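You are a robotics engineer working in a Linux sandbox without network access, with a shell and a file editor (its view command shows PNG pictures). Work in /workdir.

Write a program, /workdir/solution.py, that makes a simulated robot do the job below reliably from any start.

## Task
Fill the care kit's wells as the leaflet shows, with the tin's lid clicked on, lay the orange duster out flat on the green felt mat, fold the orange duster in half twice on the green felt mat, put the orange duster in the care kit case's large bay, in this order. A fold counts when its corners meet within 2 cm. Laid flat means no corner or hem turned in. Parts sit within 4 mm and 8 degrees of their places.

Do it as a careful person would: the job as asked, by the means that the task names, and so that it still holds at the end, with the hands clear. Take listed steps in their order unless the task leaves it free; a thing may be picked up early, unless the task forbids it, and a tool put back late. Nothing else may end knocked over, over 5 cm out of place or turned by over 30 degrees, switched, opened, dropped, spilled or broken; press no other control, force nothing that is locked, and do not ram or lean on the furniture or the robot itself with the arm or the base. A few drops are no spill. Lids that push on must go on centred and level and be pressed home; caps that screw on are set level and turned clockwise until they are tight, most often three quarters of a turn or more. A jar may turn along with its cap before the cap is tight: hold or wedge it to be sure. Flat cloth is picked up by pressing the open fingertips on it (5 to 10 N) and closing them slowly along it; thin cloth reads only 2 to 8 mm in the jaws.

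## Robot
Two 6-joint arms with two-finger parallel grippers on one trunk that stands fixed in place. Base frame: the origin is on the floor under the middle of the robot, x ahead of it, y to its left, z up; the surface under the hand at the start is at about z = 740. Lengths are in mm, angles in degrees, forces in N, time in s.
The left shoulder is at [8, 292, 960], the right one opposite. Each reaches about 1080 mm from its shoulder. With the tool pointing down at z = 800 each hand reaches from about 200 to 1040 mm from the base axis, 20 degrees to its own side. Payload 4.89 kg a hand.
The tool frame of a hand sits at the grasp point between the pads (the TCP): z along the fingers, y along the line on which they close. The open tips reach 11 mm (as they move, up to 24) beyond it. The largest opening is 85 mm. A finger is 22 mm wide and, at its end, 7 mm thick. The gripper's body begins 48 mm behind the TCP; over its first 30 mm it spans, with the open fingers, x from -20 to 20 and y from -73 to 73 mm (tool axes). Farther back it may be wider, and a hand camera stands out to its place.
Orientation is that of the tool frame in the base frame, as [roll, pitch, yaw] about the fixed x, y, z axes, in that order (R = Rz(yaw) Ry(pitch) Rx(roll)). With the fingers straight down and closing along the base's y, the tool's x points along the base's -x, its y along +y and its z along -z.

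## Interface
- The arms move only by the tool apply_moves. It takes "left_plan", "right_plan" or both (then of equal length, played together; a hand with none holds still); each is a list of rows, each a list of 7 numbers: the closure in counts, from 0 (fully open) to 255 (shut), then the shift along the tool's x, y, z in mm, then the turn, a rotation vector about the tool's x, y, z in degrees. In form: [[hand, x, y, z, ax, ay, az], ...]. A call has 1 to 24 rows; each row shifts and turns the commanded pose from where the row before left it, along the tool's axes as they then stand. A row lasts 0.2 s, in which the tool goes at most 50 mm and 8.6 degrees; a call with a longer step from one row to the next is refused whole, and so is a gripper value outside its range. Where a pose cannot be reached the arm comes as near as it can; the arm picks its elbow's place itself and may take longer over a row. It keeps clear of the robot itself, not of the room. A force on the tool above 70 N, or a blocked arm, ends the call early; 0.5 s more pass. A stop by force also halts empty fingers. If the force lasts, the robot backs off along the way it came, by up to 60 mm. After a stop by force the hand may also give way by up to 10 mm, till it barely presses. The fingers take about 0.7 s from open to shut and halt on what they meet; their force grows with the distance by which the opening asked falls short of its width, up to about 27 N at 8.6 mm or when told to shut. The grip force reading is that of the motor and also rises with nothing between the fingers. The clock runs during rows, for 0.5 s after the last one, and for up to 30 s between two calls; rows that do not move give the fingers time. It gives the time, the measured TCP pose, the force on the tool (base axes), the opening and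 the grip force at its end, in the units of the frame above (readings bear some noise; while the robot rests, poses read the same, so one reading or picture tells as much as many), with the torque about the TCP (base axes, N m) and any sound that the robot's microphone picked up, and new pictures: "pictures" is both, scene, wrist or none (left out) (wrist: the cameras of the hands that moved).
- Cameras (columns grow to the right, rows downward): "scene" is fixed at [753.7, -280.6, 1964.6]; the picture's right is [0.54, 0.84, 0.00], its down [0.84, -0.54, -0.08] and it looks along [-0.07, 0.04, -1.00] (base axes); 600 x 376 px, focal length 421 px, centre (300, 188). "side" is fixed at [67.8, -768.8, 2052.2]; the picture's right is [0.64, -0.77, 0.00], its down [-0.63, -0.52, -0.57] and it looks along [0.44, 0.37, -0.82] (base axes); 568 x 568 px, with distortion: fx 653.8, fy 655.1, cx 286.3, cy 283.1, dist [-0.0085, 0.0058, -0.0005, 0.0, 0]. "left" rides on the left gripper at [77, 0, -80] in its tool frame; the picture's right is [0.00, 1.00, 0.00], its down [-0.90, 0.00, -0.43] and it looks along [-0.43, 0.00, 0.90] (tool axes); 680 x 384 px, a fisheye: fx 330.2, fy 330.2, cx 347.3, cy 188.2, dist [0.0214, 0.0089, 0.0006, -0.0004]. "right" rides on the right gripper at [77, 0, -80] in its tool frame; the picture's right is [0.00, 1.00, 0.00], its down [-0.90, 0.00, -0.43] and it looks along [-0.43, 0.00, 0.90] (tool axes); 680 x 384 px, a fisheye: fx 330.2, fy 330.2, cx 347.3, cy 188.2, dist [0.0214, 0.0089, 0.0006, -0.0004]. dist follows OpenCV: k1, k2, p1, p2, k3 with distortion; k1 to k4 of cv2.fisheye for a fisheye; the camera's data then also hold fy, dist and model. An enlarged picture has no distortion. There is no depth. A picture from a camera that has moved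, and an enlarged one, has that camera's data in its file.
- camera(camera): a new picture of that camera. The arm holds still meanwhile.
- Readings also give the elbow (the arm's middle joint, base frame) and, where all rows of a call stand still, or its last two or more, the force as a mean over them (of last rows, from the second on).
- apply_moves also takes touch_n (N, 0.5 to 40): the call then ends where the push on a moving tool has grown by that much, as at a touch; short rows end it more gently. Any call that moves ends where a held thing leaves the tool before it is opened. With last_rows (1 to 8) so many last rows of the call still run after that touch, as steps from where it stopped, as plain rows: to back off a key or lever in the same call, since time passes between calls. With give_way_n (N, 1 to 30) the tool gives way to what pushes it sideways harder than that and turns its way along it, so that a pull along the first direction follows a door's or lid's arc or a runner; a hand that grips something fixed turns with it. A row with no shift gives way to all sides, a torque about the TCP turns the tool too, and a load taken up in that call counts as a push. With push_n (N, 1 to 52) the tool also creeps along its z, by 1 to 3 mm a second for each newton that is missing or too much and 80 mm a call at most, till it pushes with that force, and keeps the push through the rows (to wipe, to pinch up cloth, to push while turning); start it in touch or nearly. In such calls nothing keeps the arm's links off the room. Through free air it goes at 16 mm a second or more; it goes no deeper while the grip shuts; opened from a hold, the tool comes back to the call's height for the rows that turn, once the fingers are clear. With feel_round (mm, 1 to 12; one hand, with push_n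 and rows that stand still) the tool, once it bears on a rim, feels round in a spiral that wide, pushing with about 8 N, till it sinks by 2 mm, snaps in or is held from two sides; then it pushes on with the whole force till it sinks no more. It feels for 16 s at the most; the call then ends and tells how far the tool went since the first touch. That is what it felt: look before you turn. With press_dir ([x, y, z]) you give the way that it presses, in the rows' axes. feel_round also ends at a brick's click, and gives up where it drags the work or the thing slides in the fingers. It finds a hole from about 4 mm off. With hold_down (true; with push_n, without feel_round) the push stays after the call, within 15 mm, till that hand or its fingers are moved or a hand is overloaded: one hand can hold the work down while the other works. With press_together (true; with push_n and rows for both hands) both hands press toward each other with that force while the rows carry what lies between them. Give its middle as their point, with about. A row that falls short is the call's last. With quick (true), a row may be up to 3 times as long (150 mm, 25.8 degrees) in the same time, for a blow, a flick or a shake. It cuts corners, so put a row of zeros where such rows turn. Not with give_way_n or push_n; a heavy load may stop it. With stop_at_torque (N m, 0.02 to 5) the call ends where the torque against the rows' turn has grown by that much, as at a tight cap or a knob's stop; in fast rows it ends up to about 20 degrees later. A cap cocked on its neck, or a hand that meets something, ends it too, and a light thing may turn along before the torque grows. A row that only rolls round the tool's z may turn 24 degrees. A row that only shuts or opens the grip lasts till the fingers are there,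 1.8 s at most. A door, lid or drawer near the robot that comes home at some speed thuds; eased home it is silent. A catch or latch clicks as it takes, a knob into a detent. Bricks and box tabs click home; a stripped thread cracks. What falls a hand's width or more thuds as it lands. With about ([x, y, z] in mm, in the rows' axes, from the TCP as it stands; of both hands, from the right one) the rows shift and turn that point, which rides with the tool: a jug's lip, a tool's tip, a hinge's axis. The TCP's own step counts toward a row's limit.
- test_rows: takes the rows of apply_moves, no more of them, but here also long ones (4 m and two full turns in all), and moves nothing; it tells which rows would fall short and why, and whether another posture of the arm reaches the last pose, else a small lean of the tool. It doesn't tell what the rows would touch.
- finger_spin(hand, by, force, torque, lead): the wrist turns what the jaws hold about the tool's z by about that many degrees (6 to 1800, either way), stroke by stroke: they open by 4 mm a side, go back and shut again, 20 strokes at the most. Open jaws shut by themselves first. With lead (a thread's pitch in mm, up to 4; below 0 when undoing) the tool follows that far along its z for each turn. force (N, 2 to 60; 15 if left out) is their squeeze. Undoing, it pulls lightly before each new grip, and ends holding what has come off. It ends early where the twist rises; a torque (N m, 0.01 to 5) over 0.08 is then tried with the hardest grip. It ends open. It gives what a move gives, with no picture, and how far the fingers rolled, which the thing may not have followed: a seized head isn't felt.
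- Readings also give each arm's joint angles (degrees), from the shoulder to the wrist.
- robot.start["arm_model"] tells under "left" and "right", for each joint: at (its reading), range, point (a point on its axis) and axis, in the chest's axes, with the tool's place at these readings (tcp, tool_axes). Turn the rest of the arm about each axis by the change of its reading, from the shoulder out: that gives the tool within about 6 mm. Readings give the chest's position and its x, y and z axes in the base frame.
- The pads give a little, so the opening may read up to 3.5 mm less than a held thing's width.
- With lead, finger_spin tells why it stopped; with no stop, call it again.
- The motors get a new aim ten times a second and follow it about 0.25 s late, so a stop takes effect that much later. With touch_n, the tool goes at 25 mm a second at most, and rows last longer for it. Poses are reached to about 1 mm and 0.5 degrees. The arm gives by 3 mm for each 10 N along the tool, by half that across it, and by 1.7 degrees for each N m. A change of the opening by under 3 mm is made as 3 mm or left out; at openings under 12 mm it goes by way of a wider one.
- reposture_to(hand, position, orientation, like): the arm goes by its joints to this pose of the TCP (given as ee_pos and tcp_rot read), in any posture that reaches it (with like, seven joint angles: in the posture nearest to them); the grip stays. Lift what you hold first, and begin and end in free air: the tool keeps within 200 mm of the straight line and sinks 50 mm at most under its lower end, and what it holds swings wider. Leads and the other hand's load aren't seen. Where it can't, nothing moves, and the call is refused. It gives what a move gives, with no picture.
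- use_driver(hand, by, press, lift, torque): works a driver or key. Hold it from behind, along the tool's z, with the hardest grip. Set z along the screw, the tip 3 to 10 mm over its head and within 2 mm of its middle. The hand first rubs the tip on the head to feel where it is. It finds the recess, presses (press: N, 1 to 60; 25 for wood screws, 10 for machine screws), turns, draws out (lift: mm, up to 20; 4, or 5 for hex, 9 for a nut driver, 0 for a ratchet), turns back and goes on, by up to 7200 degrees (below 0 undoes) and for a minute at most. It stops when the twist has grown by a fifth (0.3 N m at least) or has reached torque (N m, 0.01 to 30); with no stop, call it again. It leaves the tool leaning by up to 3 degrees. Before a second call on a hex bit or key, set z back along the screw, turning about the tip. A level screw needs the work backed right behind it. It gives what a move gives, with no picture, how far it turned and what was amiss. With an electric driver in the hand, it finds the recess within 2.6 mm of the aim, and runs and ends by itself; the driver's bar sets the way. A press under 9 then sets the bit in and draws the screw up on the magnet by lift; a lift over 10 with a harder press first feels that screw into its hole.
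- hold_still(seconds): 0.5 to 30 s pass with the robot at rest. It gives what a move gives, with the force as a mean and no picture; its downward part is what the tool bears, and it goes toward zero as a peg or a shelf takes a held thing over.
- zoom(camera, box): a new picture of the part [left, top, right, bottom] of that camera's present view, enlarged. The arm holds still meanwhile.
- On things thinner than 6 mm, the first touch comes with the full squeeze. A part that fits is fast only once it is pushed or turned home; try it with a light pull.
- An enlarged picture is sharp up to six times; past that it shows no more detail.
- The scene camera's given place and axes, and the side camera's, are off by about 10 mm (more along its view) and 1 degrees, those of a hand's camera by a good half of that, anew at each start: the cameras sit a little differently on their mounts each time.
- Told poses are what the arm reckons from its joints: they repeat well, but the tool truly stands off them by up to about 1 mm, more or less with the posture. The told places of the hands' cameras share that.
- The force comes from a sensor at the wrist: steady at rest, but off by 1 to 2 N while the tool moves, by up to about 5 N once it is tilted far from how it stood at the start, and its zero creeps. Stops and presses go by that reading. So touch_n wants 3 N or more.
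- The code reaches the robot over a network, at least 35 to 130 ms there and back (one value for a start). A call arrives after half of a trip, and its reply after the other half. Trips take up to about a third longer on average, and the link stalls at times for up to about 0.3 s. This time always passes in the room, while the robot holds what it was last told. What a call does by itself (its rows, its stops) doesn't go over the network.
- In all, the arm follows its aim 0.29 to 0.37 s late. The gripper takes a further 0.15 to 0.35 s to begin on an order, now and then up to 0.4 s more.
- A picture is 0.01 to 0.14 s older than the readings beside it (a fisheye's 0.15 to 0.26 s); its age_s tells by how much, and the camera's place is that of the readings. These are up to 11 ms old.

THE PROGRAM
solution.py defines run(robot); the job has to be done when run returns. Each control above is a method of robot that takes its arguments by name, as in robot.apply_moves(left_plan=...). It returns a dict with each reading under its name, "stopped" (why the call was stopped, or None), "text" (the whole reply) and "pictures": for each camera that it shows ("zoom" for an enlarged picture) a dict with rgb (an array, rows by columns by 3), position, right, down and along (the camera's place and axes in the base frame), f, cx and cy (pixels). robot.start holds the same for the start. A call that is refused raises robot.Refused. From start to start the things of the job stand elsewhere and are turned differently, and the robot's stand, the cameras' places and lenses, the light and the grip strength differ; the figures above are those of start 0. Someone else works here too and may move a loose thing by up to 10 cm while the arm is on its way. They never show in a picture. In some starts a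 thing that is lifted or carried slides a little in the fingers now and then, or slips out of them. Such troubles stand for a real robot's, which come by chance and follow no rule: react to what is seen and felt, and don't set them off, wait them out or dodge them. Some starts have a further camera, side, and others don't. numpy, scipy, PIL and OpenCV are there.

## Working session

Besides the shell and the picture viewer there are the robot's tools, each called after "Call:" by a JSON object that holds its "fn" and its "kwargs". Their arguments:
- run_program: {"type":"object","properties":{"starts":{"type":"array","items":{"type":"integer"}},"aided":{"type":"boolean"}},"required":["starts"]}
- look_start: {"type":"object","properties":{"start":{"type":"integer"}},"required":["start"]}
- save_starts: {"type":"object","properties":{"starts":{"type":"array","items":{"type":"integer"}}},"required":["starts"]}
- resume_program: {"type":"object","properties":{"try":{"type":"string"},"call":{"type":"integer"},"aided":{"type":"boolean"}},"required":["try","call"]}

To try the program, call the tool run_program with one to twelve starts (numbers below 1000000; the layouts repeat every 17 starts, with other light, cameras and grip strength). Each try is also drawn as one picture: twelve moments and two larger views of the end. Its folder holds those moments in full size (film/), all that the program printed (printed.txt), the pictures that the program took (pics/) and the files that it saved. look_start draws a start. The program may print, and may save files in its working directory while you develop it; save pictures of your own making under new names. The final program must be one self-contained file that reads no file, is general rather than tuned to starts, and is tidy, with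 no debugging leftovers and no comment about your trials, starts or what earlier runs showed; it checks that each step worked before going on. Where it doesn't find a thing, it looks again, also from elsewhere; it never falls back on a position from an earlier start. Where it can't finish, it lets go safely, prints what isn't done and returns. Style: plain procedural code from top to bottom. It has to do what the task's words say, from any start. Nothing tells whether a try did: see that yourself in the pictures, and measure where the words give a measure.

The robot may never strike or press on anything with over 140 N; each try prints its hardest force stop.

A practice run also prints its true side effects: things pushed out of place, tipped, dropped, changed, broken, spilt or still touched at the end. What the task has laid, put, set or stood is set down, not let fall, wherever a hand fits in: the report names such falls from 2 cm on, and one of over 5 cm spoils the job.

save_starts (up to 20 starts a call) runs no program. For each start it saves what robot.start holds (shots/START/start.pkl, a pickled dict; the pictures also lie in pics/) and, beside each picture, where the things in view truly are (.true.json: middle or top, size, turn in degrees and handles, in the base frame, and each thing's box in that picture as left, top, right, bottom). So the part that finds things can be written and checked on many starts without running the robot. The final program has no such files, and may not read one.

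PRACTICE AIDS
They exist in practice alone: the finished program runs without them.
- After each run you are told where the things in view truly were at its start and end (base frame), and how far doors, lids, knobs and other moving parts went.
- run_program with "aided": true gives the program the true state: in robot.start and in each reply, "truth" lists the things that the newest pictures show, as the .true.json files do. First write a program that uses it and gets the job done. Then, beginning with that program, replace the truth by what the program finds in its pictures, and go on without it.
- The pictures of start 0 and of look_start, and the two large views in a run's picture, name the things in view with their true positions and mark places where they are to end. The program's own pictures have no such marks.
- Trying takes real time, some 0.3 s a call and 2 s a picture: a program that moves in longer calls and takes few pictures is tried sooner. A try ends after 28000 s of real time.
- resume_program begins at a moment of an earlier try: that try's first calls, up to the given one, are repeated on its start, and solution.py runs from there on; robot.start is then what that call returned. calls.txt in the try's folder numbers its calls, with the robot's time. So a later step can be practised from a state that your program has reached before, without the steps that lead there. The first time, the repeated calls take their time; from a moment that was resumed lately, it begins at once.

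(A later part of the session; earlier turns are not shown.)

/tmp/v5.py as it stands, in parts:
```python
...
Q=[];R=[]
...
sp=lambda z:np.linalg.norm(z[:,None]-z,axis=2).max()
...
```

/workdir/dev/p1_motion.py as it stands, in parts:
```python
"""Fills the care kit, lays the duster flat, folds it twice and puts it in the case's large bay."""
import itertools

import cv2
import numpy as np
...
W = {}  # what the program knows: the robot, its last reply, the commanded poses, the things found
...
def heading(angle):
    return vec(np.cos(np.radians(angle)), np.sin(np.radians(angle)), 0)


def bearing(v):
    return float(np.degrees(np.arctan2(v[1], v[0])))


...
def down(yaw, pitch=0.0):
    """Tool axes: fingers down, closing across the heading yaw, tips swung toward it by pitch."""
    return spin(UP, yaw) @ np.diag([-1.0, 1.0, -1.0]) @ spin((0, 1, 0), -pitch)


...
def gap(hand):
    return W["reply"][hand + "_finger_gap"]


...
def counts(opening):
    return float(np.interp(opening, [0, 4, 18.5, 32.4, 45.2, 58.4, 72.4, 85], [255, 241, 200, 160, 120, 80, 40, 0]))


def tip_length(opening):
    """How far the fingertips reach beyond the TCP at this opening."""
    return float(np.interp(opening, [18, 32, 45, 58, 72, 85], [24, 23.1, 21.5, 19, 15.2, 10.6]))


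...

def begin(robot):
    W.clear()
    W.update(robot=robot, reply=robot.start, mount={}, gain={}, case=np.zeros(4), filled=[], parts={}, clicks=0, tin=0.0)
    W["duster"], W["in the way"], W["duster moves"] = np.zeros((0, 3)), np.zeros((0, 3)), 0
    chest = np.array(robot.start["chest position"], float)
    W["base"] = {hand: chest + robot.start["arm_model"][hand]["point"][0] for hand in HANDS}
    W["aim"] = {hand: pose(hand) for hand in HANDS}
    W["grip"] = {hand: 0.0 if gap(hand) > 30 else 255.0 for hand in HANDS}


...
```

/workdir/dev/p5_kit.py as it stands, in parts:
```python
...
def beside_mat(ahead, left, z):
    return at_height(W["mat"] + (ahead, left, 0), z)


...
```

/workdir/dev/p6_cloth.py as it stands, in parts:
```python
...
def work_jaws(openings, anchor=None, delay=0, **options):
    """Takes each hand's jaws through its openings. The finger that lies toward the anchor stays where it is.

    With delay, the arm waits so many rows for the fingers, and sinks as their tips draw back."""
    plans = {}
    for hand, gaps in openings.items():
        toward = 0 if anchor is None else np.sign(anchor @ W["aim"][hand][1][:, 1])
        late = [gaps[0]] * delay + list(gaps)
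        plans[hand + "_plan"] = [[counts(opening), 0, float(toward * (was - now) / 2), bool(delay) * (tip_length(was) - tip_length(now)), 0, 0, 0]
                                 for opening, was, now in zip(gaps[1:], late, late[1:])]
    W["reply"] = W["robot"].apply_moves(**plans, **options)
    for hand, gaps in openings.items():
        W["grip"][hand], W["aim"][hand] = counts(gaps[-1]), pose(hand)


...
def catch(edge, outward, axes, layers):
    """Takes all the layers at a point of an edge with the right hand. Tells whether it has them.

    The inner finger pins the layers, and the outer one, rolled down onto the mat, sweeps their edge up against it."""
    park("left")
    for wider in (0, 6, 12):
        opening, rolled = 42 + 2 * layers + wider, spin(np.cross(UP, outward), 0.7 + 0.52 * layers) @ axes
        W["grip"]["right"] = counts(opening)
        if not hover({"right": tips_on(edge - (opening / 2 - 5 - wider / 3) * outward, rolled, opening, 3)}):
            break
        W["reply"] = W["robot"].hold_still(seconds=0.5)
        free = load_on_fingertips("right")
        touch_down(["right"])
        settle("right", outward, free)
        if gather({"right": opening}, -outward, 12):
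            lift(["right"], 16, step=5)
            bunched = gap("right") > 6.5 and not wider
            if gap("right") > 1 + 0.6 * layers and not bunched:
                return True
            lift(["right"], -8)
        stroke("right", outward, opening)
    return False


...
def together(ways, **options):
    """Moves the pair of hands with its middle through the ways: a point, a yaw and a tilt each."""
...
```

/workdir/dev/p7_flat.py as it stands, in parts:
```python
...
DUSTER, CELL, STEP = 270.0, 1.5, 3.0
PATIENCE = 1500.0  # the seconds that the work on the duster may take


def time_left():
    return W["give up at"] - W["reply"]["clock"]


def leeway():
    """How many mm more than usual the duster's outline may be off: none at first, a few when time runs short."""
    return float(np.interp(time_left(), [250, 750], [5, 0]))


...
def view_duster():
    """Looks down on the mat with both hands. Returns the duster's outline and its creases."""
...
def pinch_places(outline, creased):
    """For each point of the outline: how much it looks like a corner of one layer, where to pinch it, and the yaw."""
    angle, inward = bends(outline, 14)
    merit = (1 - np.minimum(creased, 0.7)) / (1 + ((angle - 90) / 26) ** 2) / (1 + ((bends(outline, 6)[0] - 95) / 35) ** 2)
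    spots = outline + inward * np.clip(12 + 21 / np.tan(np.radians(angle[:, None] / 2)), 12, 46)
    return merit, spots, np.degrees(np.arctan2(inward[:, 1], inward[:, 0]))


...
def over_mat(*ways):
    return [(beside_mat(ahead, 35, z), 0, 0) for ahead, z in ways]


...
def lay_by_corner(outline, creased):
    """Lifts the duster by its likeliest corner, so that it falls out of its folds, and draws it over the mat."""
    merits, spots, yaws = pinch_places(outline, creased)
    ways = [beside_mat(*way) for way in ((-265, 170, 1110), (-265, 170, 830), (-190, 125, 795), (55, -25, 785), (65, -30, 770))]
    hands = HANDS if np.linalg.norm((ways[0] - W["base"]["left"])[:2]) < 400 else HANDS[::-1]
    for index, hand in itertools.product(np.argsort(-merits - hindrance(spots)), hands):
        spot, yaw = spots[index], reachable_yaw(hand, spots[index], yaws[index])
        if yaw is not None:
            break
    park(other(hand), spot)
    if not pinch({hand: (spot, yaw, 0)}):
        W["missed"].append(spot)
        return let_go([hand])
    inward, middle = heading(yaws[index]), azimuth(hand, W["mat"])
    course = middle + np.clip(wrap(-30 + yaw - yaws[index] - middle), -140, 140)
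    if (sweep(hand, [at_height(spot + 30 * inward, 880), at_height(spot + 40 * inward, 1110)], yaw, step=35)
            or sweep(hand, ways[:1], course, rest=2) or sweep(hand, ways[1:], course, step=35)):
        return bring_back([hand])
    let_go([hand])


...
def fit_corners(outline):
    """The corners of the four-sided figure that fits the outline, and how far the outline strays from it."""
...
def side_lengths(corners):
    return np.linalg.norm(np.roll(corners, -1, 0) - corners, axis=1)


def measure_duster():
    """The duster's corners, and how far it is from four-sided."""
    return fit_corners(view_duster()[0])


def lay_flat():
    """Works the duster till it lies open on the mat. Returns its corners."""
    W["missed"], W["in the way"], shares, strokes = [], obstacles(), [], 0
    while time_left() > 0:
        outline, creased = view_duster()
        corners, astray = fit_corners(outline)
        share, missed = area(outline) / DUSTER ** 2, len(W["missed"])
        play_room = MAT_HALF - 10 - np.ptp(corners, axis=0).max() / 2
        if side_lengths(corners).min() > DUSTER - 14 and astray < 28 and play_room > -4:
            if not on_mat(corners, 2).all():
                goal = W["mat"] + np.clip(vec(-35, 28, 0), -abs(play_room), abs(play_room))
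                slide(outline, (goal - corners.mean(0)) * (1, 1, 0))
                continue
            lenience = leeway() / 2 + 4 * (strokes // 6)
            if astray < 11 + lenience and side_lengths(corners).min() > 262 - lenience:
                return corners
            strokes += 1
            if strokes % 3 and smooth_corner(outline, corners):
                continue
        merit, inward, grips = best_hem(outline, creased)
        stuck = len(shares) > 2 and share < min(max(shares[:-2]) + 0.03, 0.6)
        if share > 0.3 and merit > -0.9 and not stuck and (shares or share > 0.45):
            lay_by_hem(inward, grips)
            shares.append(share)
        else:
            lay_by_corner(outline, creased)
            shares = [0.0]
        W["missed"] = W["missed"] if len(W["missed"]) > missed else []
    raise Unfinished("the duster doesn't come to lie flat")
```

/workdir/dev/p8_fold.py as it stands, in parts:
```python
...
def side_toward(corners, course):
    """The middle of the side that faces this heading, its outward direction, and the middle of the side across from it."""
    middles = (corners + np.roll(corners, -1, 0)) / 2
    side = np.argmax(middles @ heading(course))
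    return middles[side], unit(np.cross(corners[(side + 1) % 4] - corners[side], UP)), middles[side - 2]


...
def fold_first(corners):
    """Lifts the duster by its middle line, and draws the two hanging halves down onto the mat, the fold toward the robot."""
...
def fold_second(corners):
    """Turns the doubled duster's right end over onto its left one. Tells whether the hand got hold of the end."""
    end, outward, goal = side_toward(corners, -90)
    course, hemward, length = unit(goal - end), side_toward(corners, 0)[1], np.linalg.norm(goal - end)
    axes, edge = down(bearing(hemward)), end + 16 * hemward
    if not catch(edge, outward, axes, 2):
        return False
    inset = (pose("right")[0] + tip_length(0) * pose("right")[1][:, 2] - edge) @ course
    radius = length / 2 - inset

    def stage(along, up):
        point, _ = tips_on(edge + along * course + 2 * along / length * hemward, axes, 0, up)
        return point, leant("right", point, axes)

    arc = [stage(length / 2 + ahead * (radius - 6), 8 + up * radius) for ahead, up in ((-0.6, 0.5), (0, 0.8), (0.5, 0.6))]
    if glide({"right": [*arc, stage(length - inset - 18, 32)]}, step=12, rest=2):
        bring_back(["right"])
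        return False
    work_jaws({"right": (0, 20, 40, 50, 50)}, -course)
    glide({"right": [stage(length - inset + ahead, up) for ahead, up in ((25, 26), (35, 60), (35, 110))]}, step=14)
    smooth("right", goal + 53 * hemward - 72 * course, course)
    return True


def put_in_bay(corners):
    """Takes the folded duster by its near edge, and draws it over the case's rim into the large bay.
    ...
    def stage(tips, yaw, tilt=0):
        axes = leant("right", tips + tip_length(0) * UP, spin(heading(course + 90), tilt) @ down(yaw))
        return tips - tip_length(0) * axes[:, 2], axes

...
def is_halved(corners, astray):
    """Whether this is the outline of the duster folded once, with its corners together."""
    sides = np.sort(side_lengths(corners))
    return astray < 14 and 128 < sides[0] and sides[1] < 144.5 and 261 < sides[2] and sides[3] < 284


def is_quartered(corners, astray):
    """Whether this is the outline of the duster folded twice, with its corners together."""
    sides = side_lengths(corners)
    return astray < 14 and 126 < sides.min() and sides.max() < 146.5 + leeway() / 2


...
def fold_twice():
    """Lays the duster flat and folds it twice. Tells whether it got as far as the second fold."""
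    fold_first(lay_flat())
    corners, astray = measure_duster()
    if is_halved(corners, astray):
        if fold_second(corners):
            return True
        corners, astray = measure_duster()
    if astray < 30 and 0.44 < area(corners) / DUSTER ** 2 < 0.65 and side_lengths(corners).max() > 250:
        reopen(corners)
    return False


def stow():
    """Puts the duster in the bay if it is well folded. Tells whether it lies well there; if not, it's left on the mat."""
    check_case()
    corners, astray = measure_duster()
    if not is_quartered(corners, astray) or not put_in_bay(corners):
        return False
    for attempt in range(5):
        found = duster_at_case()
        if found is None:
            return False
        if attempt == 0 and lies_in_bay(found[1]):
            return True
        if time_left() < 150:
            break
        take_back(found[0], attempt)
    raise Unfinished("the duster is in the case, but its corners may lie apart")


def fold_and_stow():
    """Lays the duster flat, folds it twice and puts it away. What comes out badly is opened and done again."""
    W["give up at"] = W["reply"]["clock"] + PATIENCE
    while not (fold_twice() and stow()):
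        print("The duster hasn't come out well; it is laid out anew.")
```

```bash
cd /workdir/dev; cat /tmp/v5.py; cat wrap.py | head -120; cat g1.py; cat /tmp/m2.py; cat build.sh
```

```text
exec(open('/workdir/dev/off.py').read())
import re,subprocess
Q=[];R=[]
for d in sorted(glob.glob('/workdir/runs/06[3-7]_start*')):
    V=[pickle.load(open(f,'rb')) for f in sorted(glob.glob(d+'/view*.pkl'))]
    order=None
    for a,b in zip(V,V[1:]):
        ca,cb=np.array(a['truth']['own_corners']),np.array(b['truth']['own_corners'])
        if a['truth']['lies_open']>0.95:
            m=ca-ca.mean(0); order=[np.argmax(m@w) for w in ((-1,1,0),(1,1,0),(1,-1,0),(-1,-1,0))]
        da=np.linalg.norm((ca[:,None]-ca)[...,:2],axis=2); db=np.linalg.norm((cb[:,None]-cb)[...,:2],axis=2)
        if (da+np.eye(4)*999).min(1).max()<22 and da.max()>250 and db.max()<60:
            W.update(a['W']); oa,cra=outline_of(a['pictures'],beside_mat(0,30,MAT_TOP+3)); ka,asa=fit_corners(oa)
            ob,cr=outline_of(b['pictures'],beside_mat(0,30,MAT_TOP+3)); kb,ast=fit_corners(ob)
            end,out,goal=side_toward(ka,-90); c=unit(goal-end); f,_,l=side_toward(kb,-90)
            q=cb[order]-cb.mean(0); d3=np.linalg.norm(cb[:,None]-cb,axis=2).max()
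            R.append((db.max(),d[-11:],d3,cr.mean(),cra.mean(),cr.max(),(f-(end+goal)/2)@c,(l-goal)@c,ast,side_lengths(kb).min(),side_lengths(kb).max(),side_lengths(ka).max(),np.ptp(np.sort(side_lengths(ka))[:2]),np.ptp(np.sort(side_lengths(ka))[2:]),asa))
            if '067' in d: Q.append(q[:,:2])
print('sp 3d | cr crhalf crmax | foldmid left | astray smin smax | half: long dshort dlong astray')
for r in sorted(R): print('%2.0f %s %2.0f | %.2f %.2f %.2f | %5.1f %5.1f | %4.1f %3.0f %3.0f | %3.0f %4.1f %4.1f %4.1f'%r)
T=[]
for l in subprocess.run(['python3','/tmp/v3.py'],capture_output=True,text=True).stdout.splitlines():
    n=np.array(re.findall(r'-?\d+',l[11:]),float)
    if abs(n[16])<100 and n[19]<60: T.append(np.column_stack([n[12:16]-n[8:12],n[4:8]-n[:4]]))
sp=lambda z:np.linalg.norm(z[:,None]-z,axis=2).max()
print(np.mean(Q,0),np.mean(T,0),len(T))
for u in (0,-2,-4):
  for h in (0,2,4,6,8):
    s=np.array([(0,0),(0,0),(h,u),(h,u)])
    m=np.array([[(sp(q+s),sp(q+s+t)) for t in T] for q in Q if sp(q)<26])
    print(u,h,'mat %.2f both %.2f mean %.1f %.1f'%((m[...,0]<=20).mean(),(m.max(-1)<=20).mean(),m[...,0].mean(),m[...,1].mean()))


# ---- debug wrapper
import time, pickle, traceback
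from PIL import Image
np.set_printoptions(suppress=True,linewidth=250,precision=1)
T0=time.time(); D=dict(n=0,saved=0,truth={},limit=1e9,force=False)
LOG=open('log.txt','w')
def log(*a):
    r=W['reply']
    print(f"[{time.time()-T0:.0f}/{r['clock']:.0f} #{D['n']}]",*[round(float(x),2) if isinstance(x,(float,np.floating)) else x for x in a],file=LOG,flush=True)
def keep(r):
    for t in r.get('truth') or []: D['truth'][t['name']]=t
class Spy:
    def __init__(s,robot): s.r=robot; s.start=robot.start; s.Refused=robot.Refused; keep(robot.start)
    def __getattr__(s,name):
        f=getattr(s.r,name)
        def g(**k):
            if time.time()-T0>D['limit']+60 or (time.time()-T0>D['limit'] and name=='camera'):
                D['limit']=1e9; log('WALL'); raise Unfinished('wall time')
            r=f(**k); D['n']+=1; keep(r)
            if r.get('stopped') and 'touch_n' not in k: log('  stop',r['stopped'][:90])
            return r
        return g
def cloth():
    t=D['truth'].get('orange duster')
    if not t: return ''
    c=np.array(t['own_corners'])-W['mat']; d=np.linalg.norm((c[:,None]-c)[...,:2],axis=2)
    if d.max()<150: return f"{(c-c.mean(0)*(1,1,0)).round().astype(int).tolist()} SPREAD {d.max():.0f}"
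    return f"{c.round().astype(int).tolist()} open {t['lies_open']} near {np.unique((d+np.eye(4)*999).min(1).round())}"
def stash(tag,pictures,outline,centre,half):
    D['saved']+=1; cells=grid(centre,half,CELL)
    im=np.clip(np.dstack([top_view(pictures,cells,lambda p:colours(p)[...,k])[0] for k in range(3)])*255,0,255).astype(np.uint8).copy()
    def px(p): q=(np.array(p,float)-cells[0,0])/CELL; return (int(round(q[1])),int(round(q[0])))
    for p in outline: cv2.circle(im,px(p),0,(255,255,255))
    t=D['truth'].get('orange duster')
    for k in t['own_corners'] if t else []: cv2.circle(im,px(k),3,(0,0,255),1)
    Image.fromarray(im[::-1,::-1].copy()).save(f"d{D['saved']:02d}_{tag}.png")
    pickle.dump(dict(pictures=[{k:v for k,v in p.items() if k not in('evidence','fingers')} for p in pictures],truth=t,W={k:W.get(k) for k in('case','mount','gain','mat')}),open(f"{tag}{D['saved']:02d}.pkl",'wb'))
def patch(name,after=None,before=None):
    f=globals()[name]
    def g(*a,**k):
        if before: before(*a,**k)
        try: r=f(*a,**k)
        except Exception as e:
            if name in('fill','fold_and_stow','find_things','let_go_safely'): log('EXC',name,repr(e) if isinstance(e,Unfinished) else traceback.format_exc())
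            raise
        if after: after(r,*a,**k)
        return r
    globals()[name]=g
def gaps(): return f"gap {gap('left')} {gap('right')}"
def viewed(r,pictures,centre):
    if r is None: return log('no duster')
    stash('view',pictures,r[0],centre,(255,300)); c,a=fit_corners(r[0])
    log('view',f"d{D['saved']}",area(r[0])/270**2,np.sort(side_lengths(c)),a,'|',cloth())
def at_case(r):
    if r is None: return log('at case: none')
    stash('bay',D['pics'][-2:],r[1],case_point(*BAY[:2],FLOOR+8),170); o=r[1]
    local=((o-W['case'][:3])@spin(UP,W['case'][3]))[:,:2]-BAY[:2]; s,l=sorted(cv2.minAreaRect(local.astype(np.float32))[1])
    log('AT CASE',f"d{D['saved']}",local.min(0)+BAY[2:],BAY[2:]-local.max(0),s,l,area(o)/(s*l),bay0(o),'|',cloth())
bay0=lies_in_bay
def lies_in_bay(o): return bay0(o) and not D['force']
patch('take',lambda r,c:D.update(pics=D.get('pics',[])[-1:]+[r]))
patch('outline_of',viewed); patch('duster_at_case',at_case)
patch('find_things',lambda r,*a:log('found',time.strftime('%X'),W['mat'],W['case']))
patch('fill',lambda r,n:log('filled',n)); patch('fold_and_stow',lambda r:log('ALL DONE'),lambda:log('KIT DONE'))
patch('survey',lambda r:log('survey',r,list(W['parts'])))
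patch('search_part',lambda r,n,p,*a:len(p)>1 and log('  score',n,r[0]))
patch('inspect',lambda r,h,n:r or log('inspect failed',n)); patch('pick',lambda r,h,n:r or log('pick failed',n))
patch('insert',lambda r,n:r or log('insert failed',n)); patch('carry',lambda r,h,n,*a:r or log('LOST',n))
patch('standing_proud',lambda r,n:log('  proud',n,r,W['clicks']))
patch('gather',lambda r,*a:log('  gathered',r,gaps())); patch('catch',lambda r,*a:log('CATCH',a[3],r,gaps()))
patch('area_ahead',lambda r:log('  ahead',r)); patch('best_hem',lambda r,*a:log('  hem',r[0]))
patch('let_go_safely',lambda r:log('let go',time.strftime('%X')))
for name_ in 'recover move_duster_aside bring_back reopen take_back lay_by_hem lay_by_corner slide smooth_corner fold_first fold_second put_in_bay'.split():
    patch(name_,None,lambda *a,name_=name_:log(name_.upper(),*[x for x in a if isinstance(x,str)]))
run0=run
def run(robot):
    if 'arm_model' not in robot.start: robot.start['arm_model']=pickle.load(open('/workdir/shots/0/start.pkl','rb'))['arm_model']
    run0(Spy(robot))
D.update(limit=65*60,force=True); PATIENCE=9000.0
exec(open('/workdir/dev/off.py').read())
import os; os.makedirs('/tmp/mock',exist_ok=True); os.chdir('/tmp/mock')
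exec(open('/workdir/dev/wrap.py').read())
src=open('/workdir/dev/mock.py').read(); exec(src[src.index('class Mock'):src.index('def mock')]); exec(src[src.index('def square'):])
DD,T,start=loadcal(2); keepW={k:W[k] for k in('mount','gain','mat','case','mat place')}
m=Mock(start,{h:[d for d in DD if d['camera']==h and d['tag']=='cal'][0] for h in HANDS})
begin(Spy(m)); W.update(keepW)
_g=gap
def gap(h): return max(_g(h),5)
V={k:pickle.load(open(f,'rb')) for k,f in enumerate(sorted(glob.glob('/workdir/runs/066_start68/view*.pkl')))}
K=[pickle.load(open(f,'rb')) for f in sorted(glob.glob('/workdir/runs/066_start68/keep*.pkl'))]
K=[k[2] for k in K if k[0]=='bay']
W.update(V[0]['W']); W['filled']=list(SHAPES); W['mat place']=vec(*W['mat'],0)
seq=[]; state=dict(i=-1,b=0)
vd=view_duster; dc=duster_at_case
def view_duster():
    state['i']+=1; v=V[min(state['i'],len(V)-1)] if state['i']<len(V) else V[state['i']%len(V)]
    m.pics={p['camera']:p for p in v['pictures']}; D['truth']['orange duster']=v['truth']; return vd()
def duster_at_case():
    it=iter(K); m.camera=lambda camera: dict(m.r,pictures={camera:next(it)}); r=dc(); del m.camera
    state['b']+=1
    return r if state['b']%2 else None
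def check_case(): pass
D['force']=True; PATIENCE=330
try: fold_and_stow()
except Unfinished as e: print('unf',e)
set_jaws('right',0); let_go_safely(); W.update(part='tin',hold=(vec(0,0,40),down(0)),width=52); m.r['right_finger_gap']=52; W['grip']['right']=255; gap=lambda h:52; W['grip']['left']=0; let_go_safely()
print(open('log.txt').read()[:5000])
#!/bin/bash
cd /workdir/dev
cat p[0-9]*.py "$@" > ../solution.py
python3 -m py_compile ../solution.py
```

```bash
cd /workdir/dev; nproc; (time python3 /tmp/v5.py) 2>&1 | tail -70; python3 gl.py ../runs/067* | grep -E "AT CASE" | cut -c1-230
```

```text
2
sp 3d | cr crhalf crmax | foldmid left | astray smin smax | half: long dshort dlong astray
 4 067_start86  6 | 0.16 0.05 0.43 |   1.2   1.2 |  5.7 136 145 | 276  1.3  4.3  5.9
 5 063_start61 11 | 0.07 0.20 0.28 |   1.5   1.4 |  6.2 136 141 | 274  2.6  0.4  6.7
 6 67_start100 11 | 0.08 0.02 0.20 |   2.2   1.4 |  3.9 135 140 | 274  2.0  1.8  5.8
10 066_start69 15 | 0.15 0.03 0.50 |   3.5   3.5 |  5.2 136 142 | 280  0.3  7.4  5.6
10 67_start100 10 | 0.10 0.02 0.24 |   4.0   4.0 |  3.7 135 143 | 276  4.2  0.7  4.4
11 067_start96 13 | 0.19 0.04 0.44 |   6.6   1.8 |  5.4 128 141 | 278  1.9  5.9  6.7
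12 067_start90 13 | 0.11 0.11 0.26 |   4.2   1.3 |  4.9 135 141 | 279  1.6  3.9  4.7
12 066_start84 13 | 0.08 0.03 0.22 |  -0.6  -1.1 |  4.1 137 142 | 279  0.4  4.4  4.3
13 063_start63 15 | 0.19 0.04 0.41 |   1.3   1.4 |  5.6 132 145 | 280  1.5  5.3  3.7
15 064_start10 16 | 0.10 0.08 0.25 |  11.0   8.9 |  3.9 135 144 | 279  0.2  5.2  4.4
16 066_start71 17 | 0.13 0.03 0.37 |   1.1   0.4 |  3.4 136 141 | 281  2.6  8.7  4.9
17 067_start94 18 | 0.18 0.03 0.46 |   5.1   3.4 |  8.3 132 141 | 280  4.2  7.4  4.7
17 063_start58 21 | 0.21 0.06 0.53 |  -1.6  -1.6 |  4.2 136 139 | 279  0.8  8.9  6.8
17 067_start85 18 | 0.05 0.01 0.14 |  11.0   7.7 |  4.3 133 142 | 278  1.6  3.0  5.2
18 067_start93 19 | 0.25 0.22 0.67 |  -0.2   1.3 | 10.8 137 145 | 279  4.2  4.2  7.2
19 066_start78 19 | 0.22 0.04 0.51 |   1.4   0.8 |  6.5 136 144 | 276  1.0  1.1  5.0
19 066_start68 21 | 0.17 0.06 0.41 |   0.7   1.2 |  4.3 137 144 | 277  0.1  7.0  6.8
20 066_start82 21 | 0.09 0.06 0.21 |  11.1   9.3 |  4.7 136 140 | 276  4.4  1.3  7.7
20 067_start96 22 | 0.13 0.02 0.47 |  -0.6   1.8 |  3.9 137 142 | 277  2.6  2.9  4.8
21 063_start56 23 | 0.34 0.08 0.96 |   6.6   4.9 |  6.0 122 152 | 285  6.6 15.5  9.6
22 067_start90 22 | 0.10 0.11 0.26 |   9.9   9.8 |  4.7 133 143 | 281  7.1  4.2  7.3
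22 067_start81 22 | 0.16 0.05 0.41 |   8.3  12.5 | 20.0 141 156 | 278  0.2  4.0  7.0
22 067_start93 23 | 0.11 0.18 0.32 |   2.5   0.9 |  4.5 135 142 | 280  2.9  5.2  7.2
23 067_start97 23 | 0.25 0.03 0.51 |   6.0   4.7 |  6.5 126 148 | 279  0.8  5.3  5.4
24 066_start77 25 | 0.23 0.10 0.63 |  -3.8   0.9 |  3.8 138 145 | 279  2.1  3.9  5.7
24 063_start66 27 | 0.19 0.07 0.44 |   0.8   0.6 |  4.0 135 148 | 277  0.2 11.0  8.2
26 066_start74 26 | 0.21 0.08 0.54 |  -0.4   2.7 |  6.0 136 143 | 280  6.5 12.0  9.8
27 066_start76 27 | 0.30 0.19 0.48 |   2.0   0.9 |  3.1 136 143 | 282  8.7  5.2  8.6
28 067_start92 28 | 0.36 0.07 0.84 |  -2.3   0.3 |  5.9 136 146 | 278  2.3  0.4  4.2
44 067_start85 44 | 0.31 0.06 0.79 |  28.4  19.9 |  7.7  99 159 | 277  0.5  7.4  7.6
47 066_start81 49 | 0.24 0.06 0.89 | -13.5   3.1 |  8.0 135 164 | 281  6.2  9.1  8.8
[[-0.72 -1.42]
 [ 0.62 -0.35]
 [-0.85  5.78]
 [ 0.95 -4.02]] [[ 7.06 -3.83]
 [ 0.33  0.56]
 [-3.72  2.67]
 [-4.28  0.33]] 18
0 0 mat 0.62 both 0.20 mean 15.8 25.0
0 2 mat 0.62 both 0.23 mean 15.9 24.4
0 4 mat 0.62 both 0.26 mean 16.3 24.0
0 6 mat 0.54 both 0.26 mean 16.9 23.7
0 8 mat 0.54 both 0.28 mean 17.8 23.7
-2 0 mat 0.69 both 0.22 mean 15.9 24.7
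-2 2 mat 0.62 both 0.24 mean 16.0 24.1
-2 4 mat 0.62 both 0.27 mean 16.2 23.7
-2 6 mat 0.62 both 0.30 mean 16.8 23.4
-2 8 mat 0.62 both 0.32 mean 17.7 23.4
-4 0 mat 0.62 both 0.23 mean 16.3 24.6
-4 2 mat 0.62 both 0.26 mean 16.3 24.1
-4 4 mat 0.62 both 0.29 mean 16.6 23.6
-4 6 mat 0.62 both 0.34 mean 17.1 23.4
-4 8 mat 0.62 both 0.35 mean 17.9 23.3

real	0m5.981s
user	0m5.196s
sys	0m0.940s
   791  AT CASE d9 [20.2  9.6] [9.2 7.8] 141.7 146.29 0.9 False | [[8, 10, 7], [-4, 0, 10], [-2, -10, 5], [-2, 2, 6]] SPREAD 22
  1136  AT CASE d20 [25.3 22.2] [2.9 5.2] 138.03 140.72 0.87 True | [[2, -14, 5], [-6, 6, 15], [3, 4, 18], [2, 4, 7]] SPREAD 22
  1044  AT CASE d19 [27.3 14. ] [ 7.5 12.1] 138.64 138.86 0.91 True | [[-10, 11, 8], [4, -9, 17], [8, 0, 5], [-2, -1, 8]] SPREAD 24
  1183  AT CASE d18 [8.4 8.2] [22.8 15.6] 136.59 144.1 0.79 False | [[10, -7, 5], [-28, -7, 10], [11, 18, 10], [8, -4, 10]] SPREAD 46
  1080  AT CASE d12 [ 3.  10.6] [30.6 16.2] 139.06 140.41 0.89 True | [[3, 8, 9], [2, 2, 7], [-4, -4, 13], [-2, -7, 14]] SPREAD 16
   967  AT CASE d13 [18.6  1.6] [12.3  7.5] 142.81 156.97 0.84 False | [[-24, 5, 10], [0, -7, 13], [14, 2, 6], [10, 0, 11]] SPREAD 37
   859  AT CASE d9 [7.2 4.8] [21.1 17.6] 139.1 144.01 0.91 False | [[12, 6, 7], [-3, 3, 12], [-6, 5, 17], [-2, -13, 6]] SPREAD 24
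  1167  AT CASE d18 [-0.2  8.1] [28.5 18.1] 139.32 145.84 0.88 False | [[1, -7, 9], [-5, 4, 15], [5, 10, 16], [0, -8, 9]] SPREAD 19
```

```bash
cd /workdir/dev; mkdir -p old/v67; cp p*.py old/v67/; sed -n 1,45p p1_motion.py; python3 - <<'E'
import re
def sub(f,a,b):
    s=open(f).read(); assert s.count(a)==1,(f,a,s.count(a)); open(f,'w').write(s.replace(a,b))
sub('p6_cloth.py','bunched = gap("right") > 6.5 and not wider','bunched = layers == 2 and gap("right") > 6.5 and not wider')
sub('p6_cloth.py','''        plans[hand + "_plan"] = [[counts(opening), 0, float(toward * (was - now) / 2), bool(delay) * (tip_length(was) - tip_length(now)), 0, 0, 0]
''','''        plans[hand + "_plan"] = [[counts(opening), 0, float(toward * (was - now) / 2),
                                  bool(delay) * (tip_length(was) - tip_length(now)), 0, 0, 0]
''')
sub('p7_flat.py','''PATIENCE = 1500.0  # the seconds that the work on the duster may take


def time_left():
    return W["give up at"] - W["reply"]["clock"]
''','''PATIENCE = 7200.0  # the seconds of real time after which no new round with the duster is begun
ONE_GO = 1300.0  # about the seconds of real time that it takes to lay the duster out anew


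def time_left():
    return W["give up at"] - time.monotonic()
''')
sub('p7_flat.py','np.interp(time_left(), [250, 750], [5, 0])','np.interp(time_left(), [ONE_GO, 2 * ONE_GO], [6, 0])')
sub('p7_flat.py','return [(beside_mat(ahead, 35, z), 0, 0) for ahead, z in ways]','return [(beside_mat(min(ahead, 1020 - W["mat"][0]), 35, z), 0, 0) for ahead, z in ways]')
sub('p7_flat.py','''    merits, spots, yaws = pinch_places(outline, creased)
    ways =''','''    merits, spots, yaws = pinch_places(outline, creased)
    if np.abs(side_lengths(fit_corners(outline)[0]) - 142).max() < 22:  # folded twice, it has its own corners at the far left
        merits += np.clip((outline - outline.mean(0)) @ heading(45) / 50, 0, 1)
    ways =''')
sub('p8_fold.py','edge + along * course + 2 * along / length * hemward','edge + along * course + 7 * along / length * hemward')
sub('p8_fold.py','stage(length - inset - 18, 32)','stage(length - inset - 20, 32)')
sub('p8_fold.py','''    axes, edge = down(bearing(hemward)), end + 16 * hemward
''','''    axes, edge = down(bearing(hemward)), end + 16 * hemward
    W["second fold"] = (end + goal) / 2 + 3 * course
''')
sub('p8_fold.py','''def is_quartered(corners, astray):
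    """Whether this is the outline of the duster folded twice, with its corners together."""
    sides = side_lengths(corners)
    return astray < 14 and 126 < sides.min() and sides.max() < 146.5 + leeway() / 2
''','''def is_quartered(corners, astray, creased):
    """Whether this is the duster folded twice with its corners together: square, smooth, and folded at its middle."""
    sides, (fold, outward, _) = side_lengths(corners), side_toward(corners, -90)
    square = astray < 14 and 126 < sides.min() and sides.max() < 147.5 + leeway() / 2
    return square and creased.mean() < 0.2 + leeway() / 60 and abs((fold - W["second fold"]) @ outward) < 6.5 + leeway() / 2
''')
sub('p8_fold.py','''    corners, astray = measure_duster()
    if not is_quartered(corners, astray) or not put_in_bay(corners):
        return False
''','''    outline, creased = view_duster()
    corners, astray = fit_corners(outline)
    if not is_quartered(corners, astray, creased):
        return False
    print("The duster is folded twice.")
    if not put_in_bay(corners):
        return False
''')
sub('p8_fold.py','if time_left() < 150:','if time_left() < ONE_GO and attempt == 0:')
sub('p8_fold.py','''    fold_first(lay_flat())
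    corners, astray = measure_duster()
    if is_halved(corners, astray):
''','''    corners = lay_flat()
    print("The duster lies flat.")
    fold_first(corners)
    corners, astray = measure_duster()
    if is_halved(corners, astray):
        print("The duster is folded once.")
''')
sub('p8_fold.py','''    W["give up at"] = W["reply"]["clock"] + PATIENCE
''','')
sub('p9_main.py','''    begin(robot)
''','''    begin(robot)
    W["give up at"] = time.monotonic() + PATIENCE
''')
sub('p1_motion.py','import itertools\n','import itertools\nimport time\n')
E
./build.sh; python3 lint.py; awk 'length>135{print FILENAME": "FNR": "$0}' p*.py
```

```text
"""Fills the care kit, lays the duster flat, folds it twice and puts it in the case's large bay."""
import itertools

import cv2
import numpy as np
from scipy import ndimage
from scipy.optimize import least_squares
from scipy.spatial import cKDTree
from scipy.spatial.transform import Rotation

HANDS = ("left", "right")
UP = np.array([0.0, 0.0, 1.0])
ARM_LENGTH, WRIST_ASIDE, WRIST_AHEAD, TOOL_LENGTH = 817.0, 134.0, 100.0, 242.0
W = {}  # what the program knows: the robot, its last reply, the commanded poses, the things found


class Unfinished(Exception):
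    """A step that can't be done."""


# ---------------------------------------------------------------- geometry

def vec(*values):
    return np.array(values, float)


def at_height(point, z):
    return vec(point[0], point[1], z)


def unit(v):
    return v / max(np.linalg.norm(v), 1e-9)


def heading(angle):
    return vec(np.cos(np.radians(angle)), np.sin(np.radians(angle)), 0)


def bearing(v):
    return float(np.degrees(np.arctan2(v[1], v[0])))


def wrap(angle, period=360.0):
    return (angle + period / 2) % period - period / 2

dups []
undefined k in top
unused ['run']
lines 1940 long [(362, 137), (474, 141)]
p3_mat.py: 55:     return [(*inner, -np.log(rgb[..., 0] + 0.03)), (points[over_rim], outward[over_rim], 2 * np.minimum(0.2, rgb[..., 0] - rgb[..., 2]))]
p4_parts.py: 13:     "rosewood": (0.235, 0.07, -0.25, 0.05, 0.018, 0.35), "ebony": (0.08, 0.025, -0.95, 0.02, 0.012, 0.3, 0.035, 0, -0.3, 0.013, 0.012, 0.25),
```

```bash
cd /workdir/dev; cat /tmp/v3.py; python3 /tmp/v3.py; cat off.py; ls ../runs | tail -70 | tr '\n' ' '
```

```text
exec(open('/workdir/dev/off.py').read())
import re,ast
def fmt(a): return ' '.join('%4.0f'%x for x in a)
def frame_of(P,k):
    pass
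for d in sorted(glob.glob('/workdir/runs/06[3-7]_start*')):
    fs=sorted(glob.glob(d+'/view*.pkl')+glob.glob(d+'/bay*.pkl')+glob.glob(d+'/keep*.pkl'),key=lambda f:int(re.search(r'(\d+)\.pkl',f).group(1)))
    ends=[np.array(ast.literal_eval(re.search(r'\[\[.*\]\]',l).group(0)),float) for l in open(d+'/log.txt') if l.startswith('   cloth end')]
    order=None; q=None; nb=0; cr={}
    for f in fs:
        v=pickle.load(open(f,'rb'))
        if 'keep' in f:
            if v[0]!='bay': continue
            nb+=1
            if nb%2 or q is None: continue
            W.update(v[3]); c=ends[nb//2-1]+W['mat']; isbay=True
        else:
            W.update(v['W']); c=np.array(v['truth']['own_corners']); isbay='bay' in f
        D=np.linalg.norm((c[:,None]-c)[...,:2],axis=2)
        if not isbay:
            q=None
            if v['truth']['lies_open']>0.95:
                m=c-c.mean(0); order=[np.argmax(m@w) for w in ((-1,1,0),(1,1,0),(1,-1,0),(-1,-1,0))]
            if order is not None and len(set(order))==4 and D.max()<50:
                q=c[order]-c.mean(0)
        elif q is not None:
            bay=case_point(*BAY[:2],FLOOR)
            course=min(W['case'][3]+vec(0,180),key=lambda course: heading(course)@(bay-W['base']['right']))
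            r=(c[order]-bay)@spin(UP,course+180); off=r.mean(0); r=r-off
            sp=lambda z:np.linalg.norm((z[:,None]-z)[...,:2],axis=2).max()
            print(d[-11:],'u',fmt(q[:,1]),'->',fmt(r[:,1]),'| v',fmt(q[:,0]),'->',fmt(r[:,0]),'| at %3.0f %3.0f'%(off[0],off[1]),'sp %2.0f %2.0f'%(sp(q),sp(r)),'crs %4.0f'%wrap(course)); q=None
063_start58 u    7    0    2  -10 ->    3   -1    2   -4 | v   -2    2   -0    0 ->    5    3    1  -10 | at  66  52 sp 17 16 crs  124
063_start61 u   -1   -1   -1    2 ->    3    1    1   -5 | v    2   -2   -2    2 ->   -1    1   -0    0 | at 354 408 sp  5  9 crs -133
063_start63 u    2   -2    6   -6 ->   -1    3    8  -10 | v   -4    2    2    0 ->    1    0   -1   -0 | at  70  53 sp 13 18 crs  112
063_start66 u    6    8    2  -16 ->   11   -6  -10    5 | v   -7   -3    6    5 ->   13   -1   -5   -7 | at  58 -53 sp 24 28 crs  118
066_start68 u    5    5    1  -10 ->    2    6    1   -9 | v   -6   -0    2    6 ->    1   -0   -1    0 | at  57  56 sp 19 15 crs -158
066_start69 u    3   -5    5   -4 ->   -6   -5   10    1 | v    1   -0   -1    1 ->   11    6   -3  -14 | at  62  61 sp 10 26 crs  100
066_start71 u    7   -1    4   -9 ->    6    2    4  -12 | v   -1    2   -2    2 ->   -2    0   -2    4 | at  51  75 sp 16 19 crs -164
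066_start74 u    2   16  -10   -8 ->  -66  -79   69   76 | v   -0   -3    1    3 ->   30   64  -46  -49 | at  75   6 sp 26 192 crs  152
066_start76 u    8    7    5  -20 ->    3    6    8  -18 | v  -19   -4   11   13 ->  -29   -8   12   25 | at -99 408 sp 43 58 crs  163
066_start77 u    8   13  -10  -11 ->    0   16   -7   -9 | v   -1   -1    0    2 ->    6   -1   -3   -3 | at  57  56 sp 24 25 crs -136
066_start78 u    5    7   -0  -11 ->   -1    6    5   -9 | v   -6   -2    6    4 ->    3    2    1   -6 | at  68  58 sp 19 17 crs -133
066_start82 u   -3   -9    7    4 ->   -9   -8   14    2 | v    3    6   -6   -3 ->   11    9  -13   -7 | at  57  60 sp 20 33 crs -105
066_start84 u    2    3    2   -6 ->   -4    0   -1    6 | v   -4    1   -1    5 ->   -2   -3   -1    6 | at -403   9 sp 12 13 crs  100
67_start100 u   -2   -3    7   -1 ->   -6   -2   12   -4 | v    0    2   -1   -2 ->    9   -2   -5   -2 | at  62  60 sp 10 22 crs  117
67_start100 u    2    1    1   -4 ->   -5    4    4   -3 | v    1   -1   -1    2 ->   14   -3   -2   -9 | at  54  54 sp  6 22 crs  117
067_start85 u   -4   -8    8    4 ->   -3   -0   13  -10 | v    1    4   -3   -1 ->    7   -3   -5    1 | at  55  56 sp 17 24 crs -158
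067_start92 u    3    2   12  -16 ->    4    4   19  -27 | v    6    4   -3   -7 ->   11    8   -9  -10 | at  55  53 sp 28 46 crs  124
067_start93 u    4   10   -8   -6 ->    3    9   -7   -5 | v   -2   -2    4    0 ->    2    1    0   -3 | at  52  58 sp 18 16 crs  163
067_start94 u    2   -6    8   -4 ->   -8   -7   20   -5 | v    4    5   -6   -3 ->   11    7  -13   -4 | at  61  60 sp 17 37 crs -136
067_start96 u    3   11   -4   -9 ->   -3   12   -3   -6 | v   -1   -2    2    2 ->   13   -5   -3   -5 | at  56  59 sp 20 24 crs   95
067_start96 u    3   -2    5   -5 ->    0   -1    6   -5 | v    0    3   -4    1 ->    7    8  -10   -5 | at  53  59 sp 11 19 crs   95
import sys,pickle,glob,json,time
for f in sorted(glob.glob('/workdir/dev/p[0-9]*.py')): exec(open(f).read())
from PIL import Image
np.set_printoptions(suppress=True,linewidth=200,precision=2)
W['mount']={}; W['gain']={}
STARTS=[17,2,3,4,5,8,9,11,12,13,14,24]
def load(s): return pickle.load(open(f'/workdir/runs/009_start{s}/data.pkl','rb'))
def loadcal(s):
    W.update(pickle.load(open(f'/workdir/dev/cal{s}.pkl','rb'))); return load(s)
def montage(ims,cols,out,scale=1):
    ims=[i if i.dtype==np.uint8 else np.clip(i*255,0,255).astype(np.uint8) for i in ims]
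    h=max(i.shape[0] for i in ims); w=max(i.shape[1] for i in ims)
    rows=-(-len(ims)//cols); M=np.zeros((rows*h,cols*w,3),np.uint8)
    for k,i in enumerate(ims):
        if i.ndim==2: i=np.dstack([i]*3)
        M[k//cols*h:k//cols*h+i.shape[0],k%cols*w:k%cols*w+i.shape[1]]=i
    if scale!=1: M=cv2.resize(M,None,fx=scale,fy=scale,interpolation=cv2.INTER_AREA if scale<1 else cv2.INTER_CUBIC)
    Image.fromarray(M).save('/workdir/pics/'+out)
def truths(s):
    T={}
    for f in glob.glob(f'/workdir/shots/{s}/pics/*.true.json'):
        j=json.load(open(f))
        for t in (j if isinstance(j,list) else j.get('things',j)): T[t['name']]=t
    return T
W['base']={'left':vec(60,420,960),'right':vec(60,-420,960)}
FULL=dict(tin='beeswax tin',lid='beeswax tin lid',brush='buffing brush',slicker='edge slicker',eraser='suede eraser',dauber='wool dauber',dye='leather dye bottle',oil='leather oil bottle')
def tpose(T,n):
    t=T[FULL[n]]; return vec(*t['centre'][:2],t['foot_top_z'][0]), t['yaw']+(90 if n=='eraser' else 0)
053_start27 054_start1 055_start1 056_start0 056_start1 056_start10 056_start13 056_start15 056_start16 056_start19 056_start3 056_start5 056_start6 056_start7 056_start8 057_start27 058_start10 059_start10 060_start10 061_start10 062_start10 063_start52 063_start54 063_start56 063_start57 063_start58 063_start61 063_start62 063_start63 063_start64 063_start65 063_start66 063_start67 064_start10 065_start68 065_start69 065_start71 065_start72 065_start74 065_start76 065_start77 065_start78 065_start80 065_start81 065_start82 065_start84 066_start68 066_start69 066_start71 066_start72 066_start74 066_start76 066_start77 066_start78 066_start80 066_start81 066_start82 066_start84 067_start100 067_start72 067_start81 067_start85 067_start86 067_start87 067_start90 067_start92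 067_start93 067_start94 067_start96 067_start97 
```

```bash
cd /workdir/dev; cat > /tmp/v6.py <<'E'
import numpy as np,re,subprocess,itertools
src=open('/tmp/v5.py').read()
exec(src[:src.index("print('sp 3d")].replace("if '067' in d: Q.append(q[:,:2])","Q.append((d,q[:,:2],cr.mean(),(f-(end+goal)/2)@c))"))
exec(src[src.index("T=[]"):src.index("print(np.mean")])
T=np.array([t for t in T if np.abs(t).max()<25])
for tag in ('067','06'):
  A=np.array([q for d,q,c,f in Q if tag in d and sp(q)<30]); print(len(A),A.mean(0).T,A.std(0).T,T.mean(0).T,T.std(0).T)
  res=[]
  for k,o,h,u in itertools.product((-4,-2,0,2,4),(-4,-2,0,2),(-2,0,2,4,6,8),(2,0,-2,-4,-6)):
    s=np.array([(o-k,k),(0,0),(h,u),(h+o+k,u-k)])
    a=A+s; b=a[:,None]+T
    sa=np.linalg.norm(a[:,:,None]-a[:,None],axis=-1).max((1,2)); sb=np.linalg.norm(b[:,:,:,None]-b[:,:,None],axis=-1).max((2,3))
    pa=1/(1+np.exp((sa-20)/1.5)); pb=1/(1+np.exp((sb-20)/1.5))
    res.append(((pa[:,None]*pb).mean(),pa.mean(),k,o,h,u))
  for r in sorted(res)[::-1][:6]+[r for r in res if r[2:] in((0,0,0,0),(0,0,4,-2),(0,0,6,-2))]: print('both %.2f mat %.2f skew %d off %d hem %d along %d'%r)
E
python3 /tmp/v6.py
```

```text
14 [[-1.    0.79 -0.64  0.86]
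 [ 0.38 -0.48  5.02 -4.91]] [[4.28 3.26 3.53 3.64]
 [3.49 6.32 5.74 4.85]] [[ 7.06  0.33 -3.72 -4.28]
 [-3.83  0.56  2.67  0.33]] [[5.98 3.5  3.   6.21]
 [3.73 4.22 4.67 6.99]]
both 0.34 mat 0.57 skew 0 off -4 hem 8 along -6
both 0.34 mat 0.57 skew 0 off -2 hem 8 along -6
both 0.34 mat 0.57 skew 0 off -4 hem 8 along -4
both 0.33 mat 0.58 skew 0 off -4 hem 6 along -6
both 0.33 mat 0.61 skew -2 off -4 hem 8 along -6
both 0.33 mat 0.57 skew 0 off -2 hem 8 along -4
both 0.20 mat 0.62 skew 0 off 0 hem 0 along 0
both 0.25 mat 0.59 skew 0 off 0 hem 4 along -2
both 0.27 mat 0.58 skew 0 off 0 hem 6 along -2
Traceback (most recent call last):
  File "/tmp/v6.py", line 7, in <module>
    A=np.array([q for d,q,c,f in Q if tag in d and sp(q)<30]); print(len(A),A.mean(0).T,A.std(0).T,T.mean(0).T,T.std(0).T)
ValueError: setting an array element with a sequence. The requested array has an inhomogeneous shape after 1 dimensions. The detected shape was (29,) + inhomogeneous part.
```

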